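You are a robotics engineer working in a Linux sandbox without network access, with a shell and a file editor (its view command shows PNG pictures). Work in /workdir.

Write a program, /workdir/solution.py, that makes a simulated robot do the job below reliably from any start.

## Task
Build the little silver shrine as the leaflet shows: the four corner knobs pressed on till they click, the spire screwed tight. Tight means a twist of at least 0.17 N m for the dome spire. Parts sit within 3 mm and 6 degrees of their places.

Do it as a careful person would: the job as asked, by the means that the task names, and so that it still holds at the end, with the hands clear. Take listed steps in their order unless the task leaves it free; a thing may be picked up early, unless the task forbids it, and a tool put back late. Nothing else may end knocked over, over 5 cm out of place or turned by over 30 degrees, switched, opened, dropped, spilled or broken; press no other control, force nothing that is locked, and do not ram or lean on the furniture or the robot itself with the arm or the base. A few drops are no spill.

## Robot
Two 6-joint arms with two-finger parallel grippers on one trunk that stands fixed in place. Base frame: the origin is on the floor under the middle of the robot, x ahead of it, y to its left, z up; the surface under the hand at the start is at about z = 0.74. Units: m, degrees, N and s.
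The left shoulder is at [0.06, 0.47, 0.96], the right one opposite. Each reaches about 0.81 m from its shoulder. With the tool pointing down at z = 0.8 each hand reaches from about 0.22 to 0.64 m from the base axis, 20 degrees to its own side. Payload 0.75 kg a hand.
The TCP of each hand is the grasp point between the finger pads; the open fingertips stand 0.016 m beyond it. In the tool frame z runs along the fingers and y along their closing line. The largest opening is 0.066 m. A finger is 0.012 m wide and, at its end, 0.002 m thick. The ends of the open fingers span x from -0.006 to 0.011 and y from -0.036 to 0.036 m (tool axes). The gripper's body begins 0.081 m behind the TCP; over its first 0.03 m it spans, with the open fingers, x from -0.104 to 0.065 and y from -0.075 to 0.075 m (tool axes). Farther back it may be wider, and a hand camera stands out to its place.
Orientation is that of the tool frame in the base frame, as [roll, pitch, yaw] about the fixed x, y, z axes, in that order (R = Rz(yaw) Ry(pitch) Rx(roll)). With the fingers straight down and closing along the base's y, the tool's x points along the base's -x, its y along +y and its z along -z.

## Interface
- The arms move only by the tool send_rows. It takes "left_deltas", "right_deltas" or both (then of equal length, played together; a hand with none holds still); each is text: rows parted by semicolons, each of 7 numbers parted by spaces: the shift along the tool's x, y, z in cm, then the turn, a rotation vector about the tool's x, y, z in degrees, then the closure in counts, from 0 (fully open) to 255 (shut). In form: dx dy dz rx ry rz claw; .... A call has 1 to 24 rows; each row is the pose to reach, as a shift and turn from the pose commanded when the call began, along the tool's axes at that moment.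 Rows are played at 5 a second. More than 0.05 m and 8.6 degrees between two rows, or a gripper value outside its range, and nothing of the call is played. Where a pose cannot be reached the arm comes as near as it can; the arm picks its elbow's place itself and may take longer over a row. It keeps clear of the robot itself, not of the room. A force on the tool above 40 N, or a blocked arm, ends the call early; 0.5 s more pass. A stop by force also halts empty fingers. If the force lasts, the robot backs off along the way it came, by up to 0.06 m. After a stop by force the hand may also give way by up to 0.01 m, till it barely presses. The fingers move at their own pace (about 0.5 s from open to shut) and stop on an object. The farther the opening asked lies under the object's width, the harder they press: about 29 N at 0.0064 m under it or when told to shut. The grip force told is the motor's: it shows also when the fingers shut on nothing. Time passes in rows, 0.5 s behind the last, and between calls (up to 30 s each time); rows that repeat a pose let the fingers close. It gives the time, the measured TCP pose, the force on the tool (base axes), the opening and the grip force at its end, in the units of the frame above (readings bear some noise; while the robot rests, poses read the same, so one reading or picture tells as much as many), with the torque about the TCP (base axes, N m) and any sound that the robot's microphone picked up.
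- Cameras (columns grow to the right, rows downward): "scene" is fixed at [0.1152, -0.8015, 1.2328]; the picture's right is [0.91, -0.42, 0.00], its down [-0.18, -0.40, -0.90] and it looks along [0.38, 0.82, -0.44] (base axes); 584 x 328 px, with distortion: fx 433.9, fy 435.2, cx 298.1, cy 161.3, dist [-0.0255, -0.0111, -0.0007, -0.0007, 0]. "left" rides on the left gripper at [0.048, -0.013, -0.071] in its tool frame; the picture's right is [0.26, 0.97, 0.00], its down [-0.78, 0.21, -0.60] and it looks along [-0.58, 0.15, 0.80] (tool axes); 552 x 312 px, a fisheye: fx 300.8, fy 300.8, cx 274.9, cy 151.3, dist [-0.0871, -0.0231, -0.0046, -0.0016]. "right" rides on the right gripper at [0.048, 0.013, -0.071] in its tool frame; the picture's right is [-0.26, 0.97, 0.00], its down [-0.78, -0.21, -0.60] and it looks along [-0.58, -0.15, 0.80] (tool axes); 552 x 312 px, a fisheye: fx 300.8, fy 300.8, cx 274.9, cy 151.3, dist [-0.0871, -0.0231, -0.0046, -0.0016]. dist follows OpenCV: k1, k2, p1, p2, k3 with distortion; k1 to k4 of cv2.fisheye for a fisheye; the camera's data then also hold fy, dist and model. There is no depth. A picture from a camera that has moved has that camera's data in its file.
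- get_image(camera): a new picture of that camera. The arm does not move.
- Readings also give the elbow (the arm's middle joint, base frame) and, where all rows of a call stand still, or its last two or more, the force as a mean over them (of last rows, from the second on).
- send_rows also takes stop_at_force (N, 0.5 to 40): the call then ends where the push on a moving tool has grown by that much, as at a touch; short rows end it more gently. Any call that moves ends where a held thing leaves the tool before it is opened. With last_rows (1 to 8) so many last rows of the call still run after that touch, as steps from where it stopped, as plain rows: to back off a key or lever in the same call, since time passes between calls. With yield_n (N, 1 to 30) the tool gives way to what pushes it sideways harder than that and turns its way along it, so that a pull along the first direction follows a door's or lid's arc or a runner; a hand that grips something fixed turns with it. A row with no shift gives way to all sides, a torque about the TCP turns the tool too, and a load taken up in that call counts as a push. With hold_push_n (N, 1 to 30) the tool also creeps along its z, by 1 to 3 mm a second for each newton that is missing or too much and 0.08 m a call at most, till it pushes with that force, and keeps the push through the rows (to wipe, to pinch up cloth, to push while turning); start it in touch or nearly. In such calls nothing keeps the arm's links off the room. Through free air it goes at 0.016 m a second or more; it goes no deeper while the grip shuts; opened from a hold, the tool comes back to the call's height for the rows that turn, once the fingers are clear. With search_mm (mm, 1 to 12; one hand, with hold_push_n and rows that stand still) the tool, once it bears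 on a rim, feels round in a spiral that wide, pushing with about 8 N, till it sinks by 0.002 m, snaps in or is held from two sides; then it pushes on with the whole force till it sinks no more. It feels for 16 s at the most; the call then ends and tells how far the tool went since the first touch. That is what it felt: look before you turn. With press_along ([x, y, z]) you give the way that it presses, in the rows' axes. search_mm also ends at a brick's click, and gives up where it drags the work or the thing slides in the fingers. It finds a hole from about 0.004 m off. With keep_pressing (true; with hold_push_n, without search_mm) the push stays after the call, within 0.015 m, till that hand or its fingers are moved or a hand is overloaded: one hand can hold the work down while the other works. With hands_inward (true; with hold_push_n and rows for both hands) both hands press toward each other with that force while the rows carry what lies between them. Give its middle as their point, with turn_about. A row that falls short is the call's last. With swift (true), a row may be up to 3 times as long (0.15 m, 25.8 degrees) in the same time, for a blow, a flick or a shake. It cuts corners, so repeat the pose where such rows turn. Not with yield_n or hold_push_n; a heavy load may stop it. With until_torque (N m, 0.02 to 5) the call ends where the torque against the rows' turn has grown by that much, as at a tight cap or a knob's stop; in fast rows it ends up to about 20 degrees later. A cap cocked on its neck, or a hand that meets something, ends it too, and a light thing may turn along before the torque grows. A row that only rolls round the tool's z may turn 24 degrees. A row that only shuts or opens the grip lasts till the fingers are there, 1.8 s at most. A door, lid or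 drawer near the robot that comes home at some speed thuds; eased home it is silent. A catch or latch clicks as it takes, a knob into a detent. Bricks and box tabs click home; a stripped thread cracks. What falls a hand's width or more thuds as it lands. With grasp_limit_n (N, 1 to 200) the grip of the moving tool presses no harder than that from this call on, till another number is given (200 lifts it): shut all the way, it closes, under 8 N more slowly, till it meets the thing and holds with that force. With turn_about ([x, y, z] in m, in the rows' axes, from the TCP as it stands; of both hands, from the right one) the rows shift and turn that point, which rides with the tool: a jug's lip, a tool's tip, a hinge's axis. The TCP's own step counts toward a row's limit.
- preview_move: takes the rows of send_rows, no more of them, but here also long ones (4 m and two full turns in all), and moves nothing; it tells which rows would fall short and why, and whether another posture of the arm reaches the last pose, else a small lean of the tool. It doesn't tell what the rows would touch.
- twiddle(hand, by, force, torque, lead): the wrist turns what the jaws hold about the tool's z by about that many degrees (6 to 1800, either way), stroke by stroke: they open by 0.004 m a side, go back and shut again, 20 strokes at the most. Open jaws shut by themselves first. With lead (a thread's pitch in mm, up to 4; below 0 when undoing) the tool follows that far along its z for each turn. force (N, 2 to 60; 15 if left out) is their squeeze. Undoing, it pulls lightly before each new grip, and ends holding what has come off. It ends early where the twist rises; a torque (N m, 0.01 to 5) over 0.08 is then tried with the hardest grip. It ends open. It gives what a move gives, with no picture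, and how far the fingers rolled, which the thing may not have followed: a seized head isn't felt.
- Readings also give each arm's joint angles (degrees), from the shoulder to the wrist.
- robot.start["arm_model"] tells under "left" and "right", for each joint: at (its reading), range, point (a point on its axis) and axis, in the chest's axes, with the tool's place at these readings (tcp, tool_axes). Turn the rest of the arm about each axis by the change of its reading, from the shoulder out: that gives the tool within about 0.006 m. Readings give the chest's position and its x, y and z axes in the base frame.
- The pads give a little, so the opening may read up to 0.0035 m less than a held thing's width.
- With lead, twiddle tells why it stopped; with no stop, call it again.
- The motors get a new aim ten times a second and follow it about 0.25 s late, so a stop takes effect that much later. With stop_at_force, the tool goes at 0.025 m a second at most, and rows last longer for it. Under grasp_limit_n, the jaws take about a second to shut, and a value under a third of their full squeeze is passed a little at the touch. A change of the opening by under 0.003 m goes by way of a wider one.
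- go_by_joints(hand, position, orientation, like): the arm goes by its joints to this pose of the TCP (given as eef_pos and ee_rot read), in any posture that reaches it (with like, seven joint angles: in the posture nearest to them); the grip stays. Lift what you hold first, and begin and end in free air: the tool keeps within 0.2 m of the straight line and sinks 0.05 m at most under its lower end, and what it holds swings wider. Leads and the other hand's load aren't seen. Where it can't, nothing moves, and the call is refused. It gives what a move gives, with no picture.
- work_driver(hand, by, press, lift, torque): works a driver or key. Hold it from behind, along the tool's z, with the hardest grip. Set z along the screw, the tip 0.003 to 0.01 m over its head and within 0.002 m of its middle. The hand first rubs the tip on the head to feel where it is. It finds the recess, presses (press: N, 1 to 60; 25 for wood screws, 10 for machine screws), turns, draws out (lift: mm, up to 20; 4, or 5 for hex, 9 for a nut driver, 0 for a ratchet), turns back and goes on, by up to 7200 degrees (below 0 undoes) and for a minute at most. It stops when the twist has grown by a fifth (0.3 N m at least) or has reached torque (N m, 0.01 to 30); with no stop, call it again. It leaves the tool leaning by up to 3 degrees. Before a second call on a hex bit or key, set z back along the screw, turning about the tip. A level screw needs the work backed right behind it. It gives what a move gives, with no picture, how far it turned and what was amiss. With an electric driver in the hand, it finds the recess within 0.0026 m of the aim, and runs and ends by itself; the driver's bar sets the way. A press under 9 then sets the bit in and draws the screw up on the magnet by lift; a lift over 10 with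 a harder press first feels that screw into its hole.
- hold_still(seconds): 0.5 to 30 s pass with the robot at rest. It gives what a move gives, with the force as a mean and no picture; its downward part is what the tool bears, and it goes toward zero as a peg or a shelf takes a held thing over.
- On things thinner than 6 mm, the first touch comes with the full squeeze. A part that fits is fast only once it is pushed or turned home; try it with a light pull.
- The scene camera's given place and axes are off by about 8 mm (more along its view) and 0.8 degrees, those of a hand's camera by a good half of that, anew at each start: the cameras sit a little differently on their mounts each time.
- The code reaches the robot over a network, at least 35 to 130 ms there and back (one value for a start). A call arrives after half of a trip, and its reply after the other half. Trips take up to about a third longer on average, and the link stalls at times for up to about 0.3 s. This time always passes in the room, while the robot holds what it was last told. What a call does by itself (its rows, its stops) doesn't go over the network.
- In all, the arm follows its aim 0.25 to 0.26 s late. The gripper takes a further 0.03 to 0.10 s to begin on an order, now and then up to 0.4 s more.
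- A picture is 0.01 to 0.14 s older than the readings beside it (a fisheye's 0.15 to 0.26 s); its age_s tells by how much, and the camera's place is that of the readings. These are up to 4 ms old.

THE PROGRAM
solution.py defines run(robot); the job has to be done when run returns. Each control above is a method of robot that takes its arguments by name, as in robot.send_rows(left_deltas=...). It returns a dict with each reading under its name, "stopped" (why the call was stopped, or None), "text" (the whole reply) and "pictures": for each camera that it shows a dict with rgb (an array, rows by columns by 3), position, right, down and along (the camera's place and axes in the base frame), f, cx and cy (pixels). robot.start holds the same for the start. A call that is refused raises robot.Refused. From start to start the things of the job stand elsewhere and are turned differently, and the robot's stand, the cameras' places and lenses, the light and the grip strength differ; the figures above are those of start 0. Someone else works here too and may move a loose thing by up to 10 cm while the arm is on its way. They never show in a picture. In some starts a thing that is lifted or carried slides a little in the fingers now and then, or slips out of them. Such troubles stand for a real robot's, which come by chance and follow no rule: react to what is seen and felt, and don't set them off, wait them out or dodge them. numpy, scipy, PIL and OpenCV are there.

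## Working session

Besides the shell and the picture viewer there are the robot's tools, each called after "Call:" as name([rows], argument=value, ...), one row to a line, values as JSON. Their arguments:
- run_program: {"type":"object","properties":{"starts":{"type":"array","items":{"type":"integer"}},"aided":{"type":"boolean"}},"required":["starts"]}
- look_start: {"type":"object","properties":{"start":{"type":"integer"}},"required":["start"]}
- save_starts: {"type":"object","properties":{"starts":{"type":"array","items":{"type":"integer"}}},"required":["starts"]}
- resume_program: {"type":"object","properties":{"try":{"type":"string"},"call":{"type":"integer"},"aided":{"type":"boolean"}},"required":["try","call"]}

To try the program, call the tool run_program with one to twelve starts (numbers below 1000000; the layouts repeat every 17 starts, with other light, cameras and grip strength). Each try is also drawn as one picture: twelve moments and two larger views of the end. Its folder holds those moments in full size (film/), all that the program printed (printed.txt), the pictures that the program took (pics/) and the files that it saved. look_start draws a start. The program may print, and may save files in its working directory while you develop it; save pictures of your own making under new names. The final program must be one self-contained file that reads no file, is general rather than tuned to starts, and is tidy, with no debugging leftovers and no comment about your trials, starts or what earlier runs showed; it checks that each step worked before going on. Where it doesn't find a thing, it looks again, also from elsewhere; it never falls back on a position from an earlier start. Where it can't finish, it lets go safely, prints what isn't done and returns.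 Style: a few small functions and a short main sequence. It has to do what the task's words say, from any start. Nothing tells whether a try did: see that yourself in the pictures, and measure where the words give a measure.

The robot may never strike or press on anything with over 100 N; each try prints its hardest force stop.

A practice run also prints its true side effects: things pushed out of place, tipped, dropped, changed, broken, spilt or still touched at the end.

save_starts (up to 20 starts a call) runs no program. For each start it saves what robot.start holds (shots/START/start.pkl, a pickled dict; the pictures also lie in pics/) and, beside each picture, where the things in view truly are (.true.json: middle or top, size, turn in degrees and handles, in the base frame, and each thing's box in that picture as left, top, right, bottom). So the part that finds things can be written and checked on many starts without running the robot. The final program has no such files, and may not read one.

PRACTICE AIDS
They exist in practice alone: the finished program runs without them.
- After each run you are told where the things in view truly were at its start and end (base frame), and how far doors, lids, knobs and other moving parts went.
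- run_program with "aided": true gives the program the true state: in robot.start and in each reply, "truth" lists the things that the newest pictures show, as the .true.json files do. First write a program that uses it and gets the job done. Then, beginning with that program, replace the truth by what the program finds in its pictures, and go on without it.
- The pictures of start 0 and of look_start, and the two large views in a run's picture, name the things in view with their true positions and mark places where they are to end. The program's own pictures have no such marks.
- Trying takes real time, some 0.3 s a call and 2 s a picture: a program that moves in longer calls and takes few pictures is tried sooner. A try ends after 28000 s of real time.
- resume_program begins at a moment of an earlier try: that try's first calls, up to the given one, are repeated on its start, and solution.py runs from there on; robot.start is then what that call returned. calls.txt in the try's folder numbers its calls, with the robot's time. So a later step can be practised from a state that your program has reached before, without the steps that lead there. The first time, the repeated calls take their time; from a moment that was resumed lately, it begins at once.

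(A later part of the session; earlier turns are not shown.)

```bash
cd /workdir && cp -r src src_run022 && wc -l src/*
```

```text
   96 src/a_geometry.py
   87 src/b_shapes.py
  190 src/c_vision.py
  235 src/d_arm.py
  109 src/e_parts.py
   35 src/f_calibration.py
  107 src/g_bench.py
  249 src/h_planning.py
  153 src/i_recognition.py
  109 src/j_survey.py
  430 src/k_handling.py
   65 src/l_main.py
 1865 total
```

```bash
cd /workdir && cat src/k_handling.py
```

```text
# ---------------------------------------------------------------- handling

CLEAR = {"gold": 0.6, "silver": 0.35}
NEARBY = [shift(step * MM) for step in (0 * Z, *ring(2.7, 0, corners=6), *ring(5.5, 0, corners=10))]


def see_loose(bench, part, picture):
    """Puts a loose part's pose right by a close picture, trying the like ways in which it may rest, and then all.

    Metal mirrors what is around it; so at last it is sought by its edges alone.
    """
    def fit_from(guess, reach):
        upright, lying = guess[2, 2] > 0.998, guess[2, 2] < 0.5
        turns = (1, 1, 3) if upright else (0.3, 0.3, 12) if lying else (8, 8, 3)
        fit = Fit(picture, kind.shape, guess, slack(6, 6, 2, *turns), reach, screens=bench.screens(part), shaded=True)
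        return (fit.score + 0.05 * upright) * min(1, fit.seen / 0.4), fit.pose

    kind = part.kind
    others = [] if kind.holder else list(rests(bench, kind, part.middle))
    alike = [part.pose] + [pose for pose in others if pose[:3, 2] @ part.pose[:3, 2] > 0.7
                           and (kind.round or abs(pose[:3, 0] @ part.pose[:3, 0]) > 0.995)]
    searches = [(alike, 20), ([part.pose] + others, 20), ([step @ pose for pose in alike for step in NEARBY], 0)]
    for guesses, reach in searches[:2 if kind.flat else 3]:
        score, pose = max((fit_from(guess, reach) for guess in guesses), key=lambda entry: entry[0])
        if score > max(CLEAR[kind.shape.colour], 0.45 if reach else 0.5):
            part.pose = pose
            return
    raise Trouble(f"the {kind.name} is not where it was")


def by_beads(picture, roof, screens):
    """The roof's pose near a guess at which the gold beads round its edge lie on the picture's yellow spots."""
    logs = np.log(picture.rgb + np.float32(6))
    fine, coarse = (cv2.GaussianBlur(logs[..., 0] - logs[..., 2], (0, 0), blur) for blur in (1, 3))
    spots, view = (fine - coarse).clip(-0.1, 0.1) * picture.free, inverse(picture.pose)
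    beads = BEADS[~hidden(screens, picture.pose[:3, 3], apply(roof, BEADS))]
    if not len(beads):
        return roof
    steps = np.stack(np.meshgrid(*[np.arange(-7, 7.1, 0.5)] * 2, 0), -1).reshape(-1, 1, 3)
    poses = [nudge(roof, np.r_[rise * MM * Z, yaw * DEG * Z]) for yaw in np.linspace(-1.5, 1.5, 5) for rise in (-2, 0, 2)]
    scores = np.array([sample(spots, picture.project(apply(view, apply(pose, beads) + steps * MM))).sum(1)
                       for pose in poses]) - 0.01 * length(steps[:, 0]) ** 2
    pose, step = np.unravel_index(scores.argmax(), scores.shape)
    return shift(steps[step, 0] * MM) @ poses[pose]


def see_base(bench, base, picture, again=False):
    """Puts the pose of the shrine or of a holder right by a picture, if it is in view."""
    guess, spreads, reach = ((base.pose, slack(1, 1, 1, 0.4, 0.4, 0.6), 0) if again else
                             (righted(base.pose), slack(4, 4, 2, 0.7, 0.7, 2), 12))
    screens = bench.screens(base)
    fit = Fit(picture, base.kind.shape, guess, spreads, reach, screens=screens)
    if base.kind is ROOF and fit.score < 0.85:
        beaded = Fit(picture, ROOF.shape, by_beads(picture, righted(base.pose), screens), slack(1, 1, 2, 0.7, 0.7, 0.7),
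                     spreads=(2, 1.3, 1.1), screens=screens)
        fit = beaded if beaded.score > fit.score - 0.1 else fit
    if fit.seen > 0.08 and fit.score > 0.3:
        bench.update(base, fit.pose)
    elif fit.seen > 0.2:
        raise Trouble(f"the {base.kind.name} is not where it was")


def see_held(arm, picture):
    """Finds how the part sits in the fingers, where it may have slid or swung; gives the share of its edges found."""
    def fit_from(guess, *spreads, **options):
        covariance = slack(*spreads, about=pads, pose=guess)
        return Fit(picture, kind.shape, guess, covariance, camera=arm.mount, shaded=True, **options)

    def shifted_fits():
        if kind.flat:
            return [fit_from(arm.hold @ shift(aside * MM * X), 1.5, 0.7, 1.5, 0.7, 0.7, 1) for aside in range(-10, 11, 2)]
        down = -arm.tool[2, :3] * [1, 0, 1]
        return [fit_from(shift(pads + slip * MM * down) @ turn(swing * DEG * Y) @ shift(-pads) @ arm.hold,
                         3, 1, 3, 1.5, 6, 2, reach=10, spreads=(6, 4, 3, 2, 1.3, 1.1))
                for slip, swing in [(slip, 0) for slip in range(-4, 13, 4)] + [(0, side * swing) for side in (-1, 1) for swing in (10, 25, 45)]]

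    kind, pads = arm.load.kind, arm.grasp.pads
    best = fit_from(arm.hold, 1.5, 0.7, 1.5, 0.7, 2, 1)
    if best.score < (0.7 if kind.flat else 0.6):
        shifted = max(shifted_fits(), key=lambda fit: fit.score)
        best = shifted if shifted.score > best.score + 0.15 else best
    if best.score > 0.42:
        arm.hold = best.pose
    arm.load.pose = arm.tool @ arm.hold
    return best.score


def straddle(arm, part, grasp):
    """Brings the open fingers down on both sides of a part; gives how far above their place they stay.

    They come on the shoulder's arc. Where a finger lands on something, they go aside and straight down.
    """
    def height():
        return apply(arm.tool, grasp.pads)[2] - place[2]

    goal = part.pose @ grasp.entry
    place = apply(goal, grasp.pads)
    arm.slide(backed(goal, 0.02), raised(goal, 0.008))
    arm.line_up(grasp.pads, place)
    arm.dip(grasp.pads, place[2] + 4 * MM)
    arm.play([arm.aim] * 3)
    arm.dip(grasp.pads, place[2] - 2 * MM * part.lying)
    arm.lean(0)
    onward = unit((place - apply(arm.tool, grasp.pads)) * [1, 1, 0])
    for beyond in (0, 2.5 * MM):
        if height() > 4 * MM:
            arm.slide(shift(beyond * onward + (height() + 2 * MM) * Z) @ goal)
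            arm.feel_down(height())
            arm.lean(0)
    return height()


def shut(arm, grasp):
    arm.set_opening(0)
    if not grasp.fits(arm.opening):
        raise Trouble(f"the fingers missed the {grasp.kind.name}")


def take_hold(arm, part, grasp):
    if straddle(arm, part, grasp) > (7 if part.lying else 5) * MM:
        raise Trouble(f"something is in the way of the fingers at the {part.kind.name}")
    shut(arm, grasp)
    miss = apply(inverse(arm.tool) @ part.pose, grasp.point) - grasp.pads
    arm.load, arm.grasp, arm.hold = part, grasp, shift(miss * [1, 0, 1]) @ inverse(grasp.tool)


def lift(arm):
    """Raises the held part clear of its holder or of the ground."""
    part, height = arm.load, arm.load.at[2] + 0.018
    for _ in range(4):
        arm.lean(0)
        if arm.joints_for(arm.tool)[2] < 55 * DEG:
            arm.heave(arm.hold[:3, 3], 0.016)
        else:
            arm.slide(raised(arm.tool, 0.024), pace=0.006)
        if not arm.grasp.fits(arm.opening):
            raise Trouble(f"the {part.kind.name} slipped out")
        if part.at[2] > height:
            return
    arm.load = None
    raise Trouble(f"the {part.kind.name} is stuck")


def pick(bench, move):
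    """Lifts a part, unless it turns out to lie otherwise than the move was planned for."""
    arm, part, believed = move.arm, move.part, move.part.pose
    arm.preset(move.grasp.wide)
    travel(bench, arm, backed(part.pose @ move.grasp.entry, HOVER))
    see_loose(bench, part, arm.look())
    change, resting = step_to(believed, part.pose), bench.dropped(part.kind, part.pose)
    height = bench.gaps(resting @ move.grasp.entry, move.grasp.wide, bench.others(part))[1]
    if length(change[:3]) > 8 * MM or length(change[3:]) > 8 * DEG or height < -bench.leeway - 2 * MM:
        part.pose = resting
        return False
    take_hold(arm, part, move.grasp)
    lift(arm)
    if see_held(arm, arm.look()) < 0.5 and part.kind.flat:
        stand(bench, arm)
    return True


def best_spin(bench, arm, part, grasp, goal):
    """The part's handiest spin at the goal, as it sits in the fingers or else as it was meant to."""
    for tool in (inverse(arm.hold), grasp.tool) if arm.load else (grasp.tool,):
        costs = put_costs(bench, arm, Grasp(part.kind, tool, grasp.pads), goal, bench.others(part))
        costs = costs if part.kind.round else costs[::12]
        if costs.min() < np.inf:
            return SPINS[costs.argmin() * 24 // len(costs)]
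    raise Trouble(f"there is no room to set the {part.kind.name} down")


def stand(bench, arm):
    """Rests the held plate's tab on the board and eases the grip for a moment, which sets it upright in the fingers."""
    part, grasp, points = arm.load, arm.grasp, bench.others(arm.load)
    goal = min(map(Goal, free_spots(bench, part, SPINS[:12:2])), default=None,
               key=lambda goal: put_costs(bench, arm, grasp, goal, points).min())
    if goal is None:
        raise Trouble("there is no free spot on the board")
    tool = goal.pose @ best_spin(bench, arm, part, grasp, goal) @ inverse(arm.hold)
    travel(bench, arm, raised(tool, 0.035))
    arm.slide(raised(tool, 0.016))
    arm.dip(arm.hold[:3, 3], TRAY_TOP - 8 * MM)
    arm.lean(0)
    level = part.pose @ turn(np.arctan2(*part.pose[2, [0, 2]]) * Y)
    arm.set_opening(part.kind.width + 4 * MM)
    arm.dip(grasp.pads, TRAY_TOP + part.kind.grip_height)
    arm.lean(0)
    arm.set_opening(0)
    foot = apply(inverse(arm.tool), level[:3, 3] * [1, 1, 0] + TRAY_TOP * Z) * [1, 0, 1]
    arm.hold = shift(foot) @ turn(turn_of(inverse(arm.tool) @ level @ inverse(arm.hold)) * Y) @ shift(-arm.hold[:3, 3]) @ arm.hold
    lift(arm)
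    see_held(arm, arm.look())


def release(bench, arm):
    """Opens the fingers as far as there is room, and draws them back."""
    part, grasp = arm.load, arm.grasp
    arm.load = None
    arm.lean(0 if part.kind is KNOB else 1.5, grasp.pads)
    roomy = bench.gaps(arm.tool, grasp.wide, bench.others(part))[0].min() > 2 * MM
    arm.set_opening(grasp.wide if roomy else grasp.ajar)
    arm.slide(backed(arm.tool, 0.025), arm.within_reach(backed(arm.tool, HOVER)))


def put_down(bench, arm, pose):
    """Stands the held part on the board."""
    part = arm.load
    travel(bench, arm, raised(pose @ inverse(arm.hold), 0.03))
    see_held(arm, arm.look())
    goal = pose @ inverse(arm.hold)
    arm.slide(raised(goal, 0.005))
    arm.dip(arm.grasp.pads, apply(goal, arm.grasp.pads)[2] - MM)
    arm.lean(3, arm.grasp.pads)
    pose = shift((part.at - pose[:3, 3]) * [1, 1, 0]) @ pose
    release(bench, arm)
    part.pose = pose


def sink(arm, seat, feelers):
    """Lowers the held part to its seat, touching down a little aside where it does not go in; tells whether it got there.

    A part that touches down too early has slid in the fingers.
    """
    def gap():
        return arm.load.at[2] - seat[2, 3]

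    kind = arm.load.kind
    for aside in feelers:
        entry, foot = shift(aside + kind.depth * Z) @ seat, arm.hold[:3, 3]
        if gap() < kind.depth + 4 * MM:
            arm.slide(raised(entry, 6 * MM) @ inverse(arm.hold), pace=0.004)
        arm.line_up(foot, entry[:3, 3])
        arm.dip(foot, entry[2, 3] - 4 * MM)
        before = np.inf
        while 2 * MM < gap() < before - 5 * MM:
            before = gap()
            arm.feel_down(before - MM)
        if gap() < min(kind.depth / 2, (3.5 if kind is ROOF else 5) * MM):
            arm.lean(5, foot)
            return length(arm.load.at - seat[:3, 3]) < 7 * MM
        if gap() > kind.depth + 2 * MM:
            arm.load.pose = raised(arm.load.pose, kind.depth - gap())
            arm.hold = inverse(arm.tool) @ arm.load.pose
    return False


def click(arm, snaps):
    """Presses the held knob, harder and harder, till more than so many snaps have been heard; tells whether they were."""
    for force in (8, 12):
        if arm.sounds.count("snap") == snaps:
            arm.lean(force, arm.hold[:3, 3])
    return arm.sounds.count("snap") > snaps


def set_in(bench, arm, base, place):
    """Fits the held part to its place on the shrine or on a holder."""
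    def above(height):
        return raised(base.pose @ place, kind.depth + height) @ inverse(arm.hold)

    kind, snaps = arm.load.kind, arm.sounds.count("snap")
    for radius in (1.8, 2.4, 3.2):
        travel(bench, arm, above(0.025))
        for height in (0.009, None):
            picture = arm.look()
            if not kind.flat:
                see_held(arm, picture)
            see_base(bench, base, picture, again=not height)
            if height:
                arm.slide(above(height))
        feelers = np.vstack([0 * Z, ring(radius * MM, 0, corners=6)[[0, 3, 1, 4, 2, 5]]])
        if sink(arm, base.pose @ place, feelers) and (kind is not KNOB or click(arm, snaps)):
            return
        arm.slide(raised(arm.tool, above(0.006)[2, 3] - arm.tool[2, 3]), arm.within_reach(above(0.025)), pace=0.005)
        if kind.flat:
            stand(bench, arm)
    raise Trouble(f"the {kind.name} would not go in")


def see_built(bench, part, picture):
    """The pose at which a picture shows a part of the shrine, if it does."""
    see_base(bench, bench.top, picture)
    fit = Fit(picture, part.kind.shape, part.pose, slack(2, 2, 1.5, 1.5, 1.5, 2), 10, screens=bench.screens(part), shaded=True)
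    return fit.pose if fit.score > CLEAR[part.kind.shape.colour] and fit.seen > 0.2 else None


def check_seated(bench, arm, part):
    """Makes sure that a part stands in its place on the shrine, from other sides too if need be."""
    if all(see_built(bench, part, picture) is None for picture in chain([arm.look()], circle(bench, arm, part.middle))):
        bench.parts.remove(part)
        raise Trouble(f"the {part.kind.name} is not in its place")


def carry_out(bench, move):
    """Takes a part to its goal: a place on the shrine, a holder or a spot on the board."""
    arm, part, goal = move.arm, move.part, move.goal
    base = goal.base
    place = goal.pose if base is None else inverse(base.pose) @ goal.pose
    if part.kind is ROOF and base:
        spin = best_spin(bench, arm, part, move.grasp, goal)
        travel(bench, arm, raised(goal.pose @ spin @ move.grasp.tool, ROOF.depth + 0.01))
        see_base(bench, base, arm.look())
    if not pick(bench, move):
        return
    place = place @ best_spin(bench, arm, part, move.grasp, goal)
    if base is None:
        return put_down(bench, arm, place)
    set_in(bench, arm, base, place)
    release(bench, arm)
    part.pose = base.pose @ place
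    if base.place is not None:
        part.place = base.place @ place
        check_seated(bench, arm, part)


def draw_near(bench):
    """Drags the plinth by its centre pin to where the hand can reach the top of the shrine."""
    plinth, place = bench.plinth, CENTRE_PIN.places[0]
    move = plan_drag(bench, Part(CENTRE_PIN, plinth.pose @ place))
    if move is not NO_MOVE:
        arm, grasp = move.arm, move.grasp
        arm.preset(grasp.wide)
        travel(bench, arm, backed(move.part.pose @ grasp.entry, HOVER))
        see_base(bench, plinth, arm.look())
        move.part.pose = plinth.pose @ place
        take_hold(arm, move.part, grasp)
        arm.slide(shift((move.goal.pose[:3, 3] - move.part.at) * [1, 1, 0]) @ arm.tool, pace=0.006)
        bench.update(plinth, shift((move.part.at - apply(plinth.pose, place[:3, 3])) * [1, 1, 0]) @ plinth.pose)
        release(bench, arm)
        plinth.pose = sight_plinth([*circle(bench, arm, plinth.middle)], [plinth.pose])[0]


def press_again(bench, knob):
    """Takes hold of a knob on its pin and presses it."""
    arm = bench.builder
    move = plan_move(bench, arm, knob, [Goal(knob.pose)], bench.others(knob), KNOB.lean)
    if move is NO_MOVE:
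        raise Trouble("a corner knob cannot be reached")
    arm.preset(move.grasp.wide)
    travel(bench, arm, backed(knob.pose @ move.grasp.tool, 0.025))
    seen, snaps = see_built(bench, knob, arm.look()), arm.sounds.count("snap")
    take_hold(arm, Part(KNOB, knob.pose if seen is None else seen, knob.place), move.grasp)
    click(arm, snaps)
    release(bench, arm)


def click_knobs(bench):
    """Presses the knobs once more, in turn, while any has popped off again."""
    knobs = bench.built(KNOB)
    for knob in knobs * 2:
        if bench.clicked() < len(knobs):
            press_again(bench, knob)
    if bench.clicked() < len(knobs):
        raise Trouble("a corner knob would not click")


def roll(arm, angle, pace, **options):
    """Turns the last joint alone to an angle, by pace a row; tells why it was stopped, if it was."""
    if arm.aim is None:
        arm.take_aim()
    turns = np.linspace(0, angle - arm.aim[5], int(abs(angle - arm.aim[5]) / pace) + 2)[1:]
    return arm.send([arm.aim + by * ROLL for by in turns], **options)


def centre_on_spire(bench, arm, spire):
    """A grasp whose turning axis is the spire's, found from two opposite views; the hand ends above it."""
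    pads = 10 * MM * Z
    tool = shift(SPIRE.grip_height * Z) @ turn(np.pi * Y) @ shift(-pads)
    q = arm.joints_for(righted(spire.pose) @ tool)
    arm.preset(Grasp(SPIRE, tool, pads).wide)
    travel(bench, arm, backed(arm.true_pose(q + (STROKE - q[5]) * ROLL), 0.02))
    places = []
    for angle in (STROKE, -STROKE):
        roll(arm, angle, 20 * DEG)
        arm.play([arm.aim])
        picture = arm.look()
        fit = max((Fit(picture, SPIRE.shape, step @ righted(spire.pose), slack(3, 3, 2, 0.5, 0.5, 1), shaded=True)
                   for step in NEARBY), key=lambda fit: fit.score)
        if fit.score < 0.5:
            raise Trouble("the spire is not on its stud")
        places.append(fit.pose[:3, 3])
    spire.pose = shift((np.mean(places, 0) - spire.at) * [1, 1, 0]) @ righted(spire.pose)
    q = arm.joints_for(spire.pose @ tool)
    return Grasp(SPIRE, inverse(spire.pose) @ arm.true_pose(q + (-STROKE - q[5]) * ROLL), pads)


def tighten(arm):
    """Turns the held spire on in small steps, till its twist at rest has stayed high enough; tells whether it has."""
    excess = 0
    while arm.q[5] < STROKE:
        arm.play([arm.aim + (1 if arm.twist > 0.7 * TIGHT else 2.5) * DEG * ROLL] * 3)
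        excess = max(0, excess + arm.twist - WRIST_FRICTION - TIGHT)
        if excess > 0.2:
            return True
    return False


def screw_tight(bench):
    """Runs the spire down in strokes of the last joint till it stops, then tightens it.

    Off the spire's axis the hand would sway the shrine; too low, it would rub on the dome and feel a false twist.
    """
    def miss():
        return apply(arm.tool, grasp.pads) - apply(spire.pose, grasp.point)

    arm, spire = bench.builder, bench.built(SPIRE)[0]
    grasp, seated = centre_on_spire(bench, arm, spire), False
    for _ in range(16):
        for _ in range(3):
            arm.take_aim()
            if length(miss()[:2]) < 1.2 * MM and -3 * MM < miss()[2] < 1.5 * MM:
                break
            straddle(arm, spire, grasp)
        centred = arm.q
        shut(arm, grasp)
        arm.lean(9 if seated else 2, q=centred)
        if seated:
            bench.tight = tighten(arm)
        else:
            seated = bool(roll(arm, STROKE, 8 * DEG, until_torque=0.08))
        arm.lean(0, q=np.where(SHOULDER + ROLL, arm.q, centred))
        arm.set_opening(grasp.wide)
        if bench.tight:
            break
        roll(arm, -STROKE, 20 * DEG)
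    arm.set_opening(FULL_OPENING)
    arm.slide(backed(arm.tool, 0.02), arm.within_reach(backed(arm.tool, 0.06)))
    if not bench.tight:
        raise Trouble("the spire would not get tight")
```

```bash
cd /workdir && cat src/l_main.py && cat x_e.py
```

```text
# --------------------------------------------------------------------- job

def attempt(bench, move):
    """Carries out a move; a grip with which it fails is shunned from then on."""
    grip = move.part.pose @ move.grasp.entry
    try:
        carry_out(bench, move)
    except Trouble:
        bench.failed_grips.append(grip)
        raise


def build(bench):
    """Goes through the leaflet's steps that are still open."""
    if not bench.built(SEAT) and bench.builder.distance(bench.plinth.at) > FARTHEST_PLINTH:
        draw_near(bench)
    for kind in LEAFLET:
        for _ in range(6 * len(kind.places)):
            if bench.open_places(kind):
                attempt(bench, next_move(bench, kind))
        if bench.open_places(kind):
            raise Trouble(f"the {kind.name} was not fitted")
        click_knobs(bench)
    if not bench.tight:
        screw_tight(bench)
    click_knobs(bench)


def let_go(bench, arm):
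    """Frees a hand after a trouble: what it still holds is set down, and it backs away."""
    part = arm.load
    if part and part.place is None and arm.grasp.fits(arm.opening):
        arm.slide(arm.within_reach(raised(arm.tool, 0.025)))
        for goal in resting_places(bench, part):
            with suppress(Trouble):
                spin = best_spin(bench, arm, part, arm.grasp, goal)
                if goal.base is None:
                    return put_down(bench, arm, goal.pose @ spin)
                set_in(bench, arm, goal.base, spin)
                return release(bench, arm)
    arm.load = None
    arm.set_opening(arm.opening + 0.012)
    arm.slide(arm.within_reach(backed(arm.tool, HOVER)))


def run(robot):
    bench = Bench(robot)
    for _ in range(16):
        try:
            take_stock(bench)
            build(bench)
            break
        except (Trouble, robot.Refused) as trouble:
            print("Trouble:", trouble)
            for arm in list(bench.unparked):
                with suppress(Trouble, robot.Refused):
                    let_go(bench, arm)
    for arm in bench.arms:
        with suppress(Trouble, robot.Refused):
            park(bench, arm)
    missing = [kind.name for kind in LEAFLET if len(bench.built(kind)) < len(kind.places)]
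    missing += ["clicking the knobs"] * (bench.clicked() < 4) + ["tightening the spire"] * (not bench.tight)
    print("Not done: " + ", ".join(missing) if missing else "The shrine is built.")

# ---- experiment: how the twist reading depends on the press
import os
CUM = dict(on=False, tot=0, last=None, roof0=None, roof=0, yaw=0, pops=0)
def _noted(r, c, arm, reply):
    if not CUM['on'] or arm.side != 'right': return
    g = lambda k: [t for t in reply.get('truth', []) if t['name'].split()[-1] == k]
    S, R = g('spire'), g('roof')
    if R:
        CUM['roof0'] = R[0]['yaw'] if CUM['roof0'] is None else CUM['roof0']
        CUM['roof'] = (CUM['roof0'] - R[0]['yaw'] + 90) % 180 - 90
    if not S: return
    y, q = S[0]['yaw'], arm.q[5] / DEG
    if CUM['last'] is not None:
        d = -(y - CUM['last'][0]); dq = (q - CUM['last'][1]) if arm.opening < .03 else 0
        CUM['tot'] += (d - dq + 180) % 360 - 180 + dq
    CUM['last'] = (y, q); CUM['yaw'] = y
wrap('note', after=_noted, owner=Arm)
def cum(): return CUM['tot'] - CUM['roof']
def screw_tight(bench):
    checkpoint(bench, 'screw'); say('== screw t=%.0f' % STATE['t'])
    arm, spire = bench.builder, bench.built(SPIRE)[0]
    grasp = centre_on_spire(bench, arm, spire); CUM['on'] = True
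    P = 9 if int(''.join(c for c in str(arm.robot.start['right_eef_pos'][0]) if c.isdigit())) % 2 else 1
    def miss(): return apply(arm.tool, grasp.pads) - apply(spire.pose, grasp.point)
    def grip(flats=False):
        for _ in range(3):
            arm.take_aim()
            if length(miss()[:2]) < 1.2 * MM and -2 * MM < miss()[2] < 1.5 * MM: break
            straddle(arm, spire, grasp)
        if flats:
            T = arm.forward(arm.q); rel = (np.degrees(np.arctan2(T[1, 1], T[0, 1])) - CUM['yaw']) % 36
            roll(arm, arm.aim[5] + rel * DEG, 10 * DEG); arm.play([arm.aim] * 2)
        STATE['c'] = arm.q; shut(arm, grasp)
    def free():
        arm.lean(0, q=np.where(SHOULDER + ROLL, arm.q, STATE['c'])); arm.set_opening(grasp.wide); roll(arm, -STROKE, 20 * DEG)
    def fast(to):
        while cum() < to - 5:
            grip(); arm.lean(2, q=STATE['c']); stop = roll(arm, min(STROKE, arm.q[5] + (to - cum()) * DEG), 8 * DEG); free()
    def steps(label, press, n, by, until=9):
        arm.lean(press, q=np.where(ROLL, arm.aim + arm.bands(arm.q)[0], STATE['c'])); seen = []
        for k in range(n):
            arm.play([arm.aim + by * DEG * ROLL] * 3); seen.append(arm.twist)
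            say('  EXP %s %d cum %d roof %d tz %.2f lag %.2f q5 %.1f z %.1f o %.1f Fz %.1f %s' % (label, press, cum(), CUM['roof'], arm.twist, (arm.aim - arm.q)[5] / DEG, arm.q[5] / DEG, miss()[2] / MM, arm.opening / MM, force(arm)[2], STATE['reply'].get('heard') or ''))
            if abs(CUM['roof']) > 4 or miss()[2] < -4.5 * MM or (k > 1 and np.mean(seen[-3:]) > until): return False
        return True
    fast(1056); grip(True)
    for p in (1, 9, 1, 14): steps('A1', p, 6, 2)
    free(); fast(1375); grip(True)
    for p in (1, 9, 1): steps('A2', p, 7, 2)
    free(); grip(True); steps('B', P, 50, 1.3, 0.16)
    for p in (10 - P, P, 10 - P, P):
        if not steps('C', p, 4, 1, 0.29): break
    free(); roll(arm, -20 * DEG, 20 * DEG); grip(True); steps('D-', 1, 22, -1)
    free(); grip(True); steps('D+', 10 - P, 45, 1, 0.27)
    free(); bench.tight = True
    arm.set_opening(FULL_OPENING); arm.slide(backed(arm.tool, 0.02), arm.within_reach(backed(arm.tool, 0.06)))
```

```bash
cd /workdir && cat src/d_arm.py src/g_bench.py
```

```text
# -------------------------------------------------------------------- arms

UPPER_ARM, ELBOW_OFFSET, FOREARM, HAND = 0.3059, 11.31 * DEG, 0.300, 0.1997
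JOINT_RANGE = np.array([[-165, -100, 34, -165, 12, -168], [165, 68, 152, 165, 122, 168]]) * DEG
JOINT_STIFFNESS = np.array([200, 200, 200, 40, 40, 40])
SHOULDER, ROLL = np.eye(6)[[1, 5]]
USUAL_OFFSETS = 1.0 * DEG * SHOULDER
FULL_OPENING = 0.0661
STRETCHED = 0.56


class Arm:
    """One arm. Its poses are true ones: the readings put right by the joints' offsets.

    While it holds a part (load), hold is the part's pose in the tool's frame.
    """

    def __init__(self, robot, side):
        self.robot, self.side = robot, side
        self.sign = 1 if side == "right" else -1
        self.shoulder = np.add(robot.start["arm_model"][side]["point"][1], robot.start["chest position"])
        self.offsets = USUAL_OFFSETS
        self.base_error = np.zeros(3)
        self.mount = nominal_mount(self.sign)
        self.sight = unit(np.array([-0.42, -0.11 * self.sign, 0.9]))
        self.claw, self.sounds = 0, ""
        self.aim = self.load = self.hold = self.grasp = None
        self.note(robot.start)

    def forward(self, q):
        elbow = UPPER_ARM * np.array([np.sin(q[1] + ELBOW_OFFSET), 0, np.cos(q[1] + ELBOW_OFFSET)])
        return (shift(self.shoulder) @ turn(q[0] * Z) @ shift(elbow) @ turn((q[1] + q[2]) * Y)
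                @ shift(FOREARM * Z) @ turn(q[3] * Z) @ turn(q[4] * Y) @ turn(q[5] * Z) @ shift(HAND * Z))

    def backward(self, pose):
        x, y, z = (pose[:3, 3] - HAND * pose[:3, 2] - self.shoulder).tolist()
        cosine = (x * x + y * y + z * z - UPPER_ARM ** 2 - FOREARM ** 2) / (2 * UPPER_ARM * FOREARM)
        swing, bend = atan2(y, x), acos(max(-1, min(1, cosine)))
        upper = atan2(hypot(x, y), z) - atan2(FOREARM * sin(bend), UPPER_ARM + FOREARM * cos(bend))
        out, pitch = np.array([cos(swing), sin(swing), 0]), upper + bend
        rest = np.array([cos(pitch) * out - sin(pitch) * Z, [-out[1], out[0], 0], sin(pitch) * out + cos(pitch) * Z]) @ pose[:3, :3]
        return np.array([swing, upper - ELBOW_OFFSET, bend + ELBOW_OFFSET, atan2(rest[1, 2], rest[0, 2]),
                         acos(max(-1, min(1, rest[2, 2]))), atan2(rest[2, 1], -rest[2, 0])])

    def true_pose(self, q):
        return shift(self.base_error) @ self.forward(q + self.offsets)

    def joints_for(self, pose):
        return self.backward(shift(-self.base_error) @ pose) - self.offsets

    @property
    def tool(self):
        return self.true_pose(self.q)

    def jacobian(self, q, point=0 * Z):
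        """How a point of the tool moves with each joint."""
        places = np.array([apply(self.true_pose(q + 1e-4 * step), point) for step in np.eye(7, 6)])
        return (places[:6] - places[6]).T / 1e-4

    def room(self, pose):
        """How far the nearest joint is from its limit at this pose; below zero, it is out of reach."""
        q = self.joints_for(pose)
        return min((q - JOINT_RANGE[0]).min(), (JOINT_RANGE[1] - q).min())

    def within_reach(self, pose):
        """The pose drawn toward the shoulder, or from it, as far as the arm needs."""
        inward = unit((self.shoulder - pose[:3, 3]) * [1, 1, 0])
        steps = sorted(np.arange(-0.1, 0.2, 0.005), key=abs)
        return max((shift(inward * step) @ pose for step in steps), key=lambda drawn: min(self.room(drawn), 0))

    def distance(self, points):
        return length(points[..., :2] - self.shoulder[:2])

    def bearing(self, point):
        """The compass direction from the shoulder to a point."""
        return np.arctan2(point[1] - self.shoulder[1], point[0] - self.shoulder[0])

    def viewing(self, point, orientation, distance):
        """The tool's pose from which the point shows at that distance, just above the fingertips."""
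        return shift(point) @ orientation @ shift(-self.mount[:3, 3] - distance * self.sight)

    def bands(self, q):
        """How far each joint sags past its aim, and how far friction lets it rest on either side of that."""
        lever = -self.jacobian(q)[2]
        shoulder = 0.35 + 3.4 * lever[1] - 1.9 * lever[2]
        return (np.array([0, shoulder, 0.38, 2.3 * lever[3], 2.3 * lever[4], 0]) * DEG,
                np.array([0.1, 0.82 * shoulder, 0.38, 0.15, 0.2, 0.15]) * DEG)

    def note(self, reply):
        pose = shift(reply[self.side + "_eef_pos"])
        pose[:3, :3] = Rotation.from_euler("xyz", reply[self.side + "_ee_rot"], degrees=True).as_matrix()
        self.q = self.backward(pose)
        self.angles, self.opening = reply[self.side + "_joint angles"], reply[self.side + "_gripper_width"]
        self.twist = reply[self.side + "_wrist_torque"][2]
        self.sounds += f" {reply.get('heard') or ''}"
        if self.load:
            self.load.pose = self.tool @ self.hold
        return reply

    def take_aim(self):
        """Gives the motors an absolute aim, as rows count from one that slowly drifts and that a stop leaves unknown."""
        aim = self.leaning(0) if self.aim is None else self.aim
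        pose = self.forward(aim)
        angles = Rotation.from_matrix(pose[:3, :3]).as_euler("xyz", degrees=True)
        self.note(self.robot.go_by_joints(hand=self.side, position=pose[:3, 3].tolist(), orientation=angles.tolist(),
                                          like=list(self.angles)))
        self.aim = aim

    def send(self, aims, **options):
        """Plays motor aims as rows, and tells why the call was stopped, if it was."""
        if self.aim is None:
            self.take_aim()
        origin = inverse(self.forward(self.aim))
        steps = [origin @ self.forward(q) for q in aims]
        rows = [" ".join(f"{value:.4f}" for value in (*step[:3, 3] * 100, *turn_of(step) / DEG)) for step in steps]
        text = ";".join(f"{row} {self.claw}" for row in rows)
        reply = self.note(self.robot.send_rows(**{self.side + "_deltas": text}, **options))
        stopped = reply["stopped"] or ("out of reach" if "out of reach" in reply["text"] else None)
        self.aim = None if stopped else aims[-1]
        return stopped

    def play(self, aims):
        for first in range(0, len(aims), 24):
            stopped = self.send(aims[first:first + 24])
            if stopped:
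                raise Trouble(f"the {self.side} arm was stopped: {stopped}")

    def steer(self, path):
        """Motor aims for a path of joint angles, beyond them by what sag and friction hold back.

        A joint that is to rest is aimed at the middle of its friction, where it does not creep.
        """
        if self.aim is None:
            self.take_aim()
        aims, lag = [], self.q - self.aim
        for before, q in zip([self.q] + path, path):
            way, (sag, friction) = np.sign(q - before), self.bands(q)
            needed = sag - way * friction
            short = (way * (lag - needed) > 0) | (abs(q - self.q) > 1.5 * DEG)
            lag = np.where(abs(q - before) < 0.02 * DEG, sag, np.where(short, needed, lag))
            aims.append(q - lag)
        return aims

    def follow(self, path, settle=True):
        """Moves through joint angles; the shoulder is weak when the arm is stretched, and rises slowly then."""
        aims = self.steer(path)
        rows = [self.aim]
        for aim in aims:
            start, end = self.forward(rows[-1]), self.forward(aim)
            step, stretched = step_to(start, end), self.distance(start[:3, 3]) > STRETCHED
            pieces = max(length(step[:3]) / 0.046, length(step[3:]) / (8 * DEG), stretched * (rows[-1] - aim)[1] / (1.2 * DEG))
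            rows += list(np.linspace(rows[-1], aim, int(pieces) + 2)[1:])
        self.play(rows[1:] + rows[-1:] + [rows[-1], path[-1] - self.bands(path[-1])[0]] * settle)

    def through(self, poses):
        """Joint angles, a row apart, that lead from pose to pose."""
        path = [self.q]
        for q in map(self.joints_for, poses):
            tools = [self.forward(angles) for angles in np.linspace(path[-1], q, 9)]
            steps = np.array([step_to(a, b) for a, b in zip(tools, tools[1:])])
            count = 8 * max(length(steps[:, :3]).max() / 0.04, length(steps[:, 3:]).max() / (7.5 * DEG))
            path += list(np.linspace(path[-1], q, int(count + 0.99) + 1)[1:])
        return path[1:] or [q]

    def slide(self, *goals, pace=0.008):
        """Goes from pose to pose on straight lines, by pace a row."""
        path = []
        for start, goal in zip((self.tool,) + goals, goals):
            step = step_to(start, goal)
            count = int(max(length(step[:3]) / pace, length(step[3:]) / (6 * DEG))) + 1
            path += [self.joints_for(nudge(start, step * k / count)) for k in range(1, count + 1)]
        self.follow(path)

    def line_up(self, point, place):
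        """Trims the swing and the elbow till the shoulder alone can lower a point of the tool onto a place."""
        for _ in range(5):
            change = np.linalg.solve(self.jacobian(self.q, point)[:, :3], place - apply(self.tool, point))
            change = np.clip(change, -0.8 * DEG, 0.8 * DEG) * (abs(change) > np.array([0.05, np.inf, 0.11]) * DEG)
            if not change.any():
                return
            self.follow([self.q + np.r_[change, 0, 0, 0]], settle=False)

    def descend(self, path, point, give):
        """Lowers a point of the tool through joint angles, one by one, till it stays behind by more than give."""
        for q, aim in zip(path, self.steer(path)):
            self.play([aim, aim])
            if apply(self.tool, point)[2] > apply(self.true_pose(q), point)[2] + give:
                return

    def dip(self, point, height):
        """Lowers a point of the tool to a height by the shoulder alone, so that a touch moves no other joint."""
        drop = apply(self.tool, point)[2] - height
        if drop > 0.5 * MM:
            angles = np.linspace(0, drop / -self.jacobian(self.q, point)[2, 1], int(drop / (3.5 * MM)) + 2)[1:]
            self.descend([self.q + angle * SHOULDER for angle in angles], point, 3.5 * MM)

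    def feel_down(self, drop):
        """Lowers the tool straight, in short steps, till something holds it back."""
        steps = np.linspace(0, drop, int(drop / (3.5 * MM)) + 2)[1:]
        self.descend([self.joints_for(raised(self.tool, -step)) for step in steps], 0 * Z, 2.3 * MM)

    def heave(self, point, rise):
        """Raises a point of the tool by the elbow and the wrist, while the shoulder only holds."""
        def miss(change):
            tool = self.true_pose(self.q + np.insert(change, 1, 0))
            return np.r_[(apply(tool, point) - apply(goal, point)) / (0.1 * MM), turn_of(tool @ inverse(goal)) / DEG]

        goal = raised(self.tool, rise)
        change = np.insert(least_squares(miss, np.zeros(5)).x, 1, -0.2 * DEG)
        self.follow(list(np.linspace(self.q, self.q + change, 7)[1:]))

    def leaning(self, force, point=0 * Z, q=None):
        """The aim at which a point of the tool presses down with about this force, and no joint is driven aside."""
        q = self.q if q is None else q
        sag, friction = self.bands(q)
        return q - sag - force * self.jacobian(q, point)[2] / JOINT_STIFFNESS + (force > 0) * friction * SHOULDER

    def lean(self, force, point=0 * Z, q=None):
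        aim = self.leaning(force, point, q)
        self.play(list(np.linspace(aim if self.aim is None else self.aim, aim, 4)[1:]) + [aim])

    def preset(self, opening):
        """Sets the opening that the fingers take during the next move."""
        self.claw = int(np.clip(round(255 * (1 - opening / FULL_OPENING)), 0, 255))

    def set_opening(self, opening):
        if self.aim is None:
            self.take_aim()
        self.preset(opening)
        self.play([self.aim] * 3)

    def look(self):
        return Picture(self.robot.get_image(camera=self.side)["pictures"][self.side], self)


# ------------------------------------------------------------------- bench

HAND_BODY = Shape("dark", [block(30, 75, -115, -81), block(52, 26, -150, -100, x=-52), block(15, 28, -100, -62, x=51),
                           block(38, 38, -235, -115)], spacing=40)
HAND_FINGER = Shape("dark", [finger_corners(0, 1, pair) / MM for pair in (FINGER[:2], FINGER[1:])]
                    + [block(30, 19, -81, -62, y=24)], spacing=40)
HAND_CORNERS, FINGER_CORNERS = np.vstack(HAND_BODY.solids), np.vstack(HAND_FINGER.solids)
EASEL_SLOPE, BOARD_SIZE, BOARD_RIM = 0.5, np.array([0.315, 0.635]), 0.012
ROBOT_EDGE, ROBOT_MARGIN, TRUNK = np.array([0.15, 0.83]), 0.03, (0.085, 0.25)


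class Bench:
    """What is known of the work place: the arms, the parts, their holders, the board and the easel behind it."""

    def __init__(self, robot):
        self.arms = [Arm(robot, "right"), Arm(robot, "left")]
        self.unparked = list(self.arms)
        self.parts, self.holders, self.failed_grips = [], [], []
        self.surveys, self.leeway, self.tight = -1, 0, False
        self.board = np.array([[0.2, -0.6], [0.7, 0.3]])
        self.easel, self.easel_ends = np.array([0, 0.6]), np.array([-0.6, 0.3])

    @property
    def plinth(self):
        return self.built(PLINTH)[0]

    @property
    def top(self):
        """The part of the shrine that the next ones are fitted to."""
        return (self.built(ROOF) + [self.plinth])[0]

    @property
    def builder(self):
        return min(self.arms, key=lambda arm: arm.distance(self.plinth.at))

    def other_arm(self, arm):
        return self.arms[1 - self.arms.index(arm)]

    def built(self, kind=None):
        return [part for part in self.parts if part.place is not None and kind in (None, part.kind)]

    def loose(self, kind=None):
        return [part for part in self.parts if part.place is None and kind in (None, part.kind)]

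    def open_places(self, kind):
        """The places that still wait for a part of this kind, the farthest first."""
        places = [place for place in kind.places if all(length(part.place[:3, 3] - place[:3, 3]) > 0.01
                                                        for part in self.built(kind))]
        return sorted(places, key=lambda place: -self.builder.distance((self.plinth.pose @ place)[:3, 3]))

    def clicked(self):
        """How many knobs have been heard to snap on, and not to pop off again."""
        return sum(arm.sounds.count("snap") - arm.sounds.count("pop") for arm in self.arms)

    def update(self, part, pose):
        """Takes a new pose for a part; the parts of the shrine move as one."""
        part.pose = pose
        for other in self.built() if part.place is not None else ():
            other.pose = pose @ inverse(part.place) @ other.place

    def on_board(self, points, margin=0.0):
        return ((points[..., :2] > self.board[0] - margin) & (points[..., :2] < self.board[1] + margin)).all(-1)

    def ground(self, points, margin=0.0):
        return np.where(self.on_board(points, margin), TRAY_TOP, TABLE_TOP)

    def dropped(self, kind, pose):
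        """The pose at the height at which the part rests."""
        cloud = apply(pose, kind.shape.cloud)
        return shift((self.ground(cloud, -2 * MM) - cloud[:, 2]).max() * Z) @ pose

    def obstacles(self, parts):
        (x0, y0), (x1, y1) = self.board
        corners = np.array([[x0, y0, TRAY_TOP], [x1, y0, TRAY_TOP], [x1, y1, TRAY_TOP], [x0, y1, TRAY_TOP]])
        rim = [np.linspace(a, b, 150) for a, b in zip(corners, np.roll(corners, 1, 0))]
        feet = np.c_[np.polyval(self.easel, self.easel_ends), self.easel_ends, [TRAY_TOP] * 2]
        sides = [np.linspace(foot, foot + 0.3 * (EASEL_SLOPE * X + Z), 40) for foot in feet]
        return np.vstack(rim + sides + [part.cloud() for part in parts + self.holders])

    def others(self, part):
        return self.obstacles([other for other in self.parts if other is not part])

    def screens(self, part):
        """The parts that may hide some of this one."""
        return [(other.kind.shape, other.pose) for other in self.parts + self.holders
                if other is not part and length((other.at - part.at)[:2]) < 0.14]

    def gaps(self, tool, opening, points, level=0.0):
        """How far the hand keeps from the points, the easel and the robot, and how far above the ground it stays."""
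        finger = FINGER_CORNERS + opening / 2 * Y
        corners = apply(tool, np.vstack([finger, finger * [1, -1, 1], HAND_CORNERS]))
        local = apply(inverse(tool), points[points[:, 2] > corners[:, 2].min() - 0.025])
        folded = np.c_[local[:, 0], abs(local[:, 1]) - opening / 2, local[:, 2]]
        body, fingers = local[local[:, 2] < -0.035], folded[(abs(local[:, 0]) < 0.055) & (folded[:, 1] < 0.07)]
        x, y, z = corners.T
        easel = np.max([np.polyval(self.easel, y) + EASEL_SLOPE * (z - TRAY_TOP) - x,
                        self.easel_ends[0] - y, y - self.easel_ends[1]], 0) - 0.005
        robot = np.minimum(length(np.maximum(corners[:, [0, 2]] - ROBOT_EDGE, 0)) - ROBOT_MARGIN,
                           np.maximum(x - TRUNK[0], abs(y) - TRUNK[1]))
        floor = np.maximum(self.ground(corners, 3 * MM), level)
        aside = (y < self.board[0, 1] - 0.02) | (y > self.board[1, 1] + 0.02)
        unknown = aside & (x > 0.44) & (length(corners[:, :2] - tool[:2, 3]) > 0.07)
        sway = 2 * DEG * np.maximum(0, length(corners - tool[:3, 3]) - 0.03)
        return (np.r_[HAND_BODY.gap(body), HAND_FINGER.gap(fingers), easel, robot],
                (z - sway - np.where(unknown, TABLE_TOP + 0.09, floor)).min())
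```

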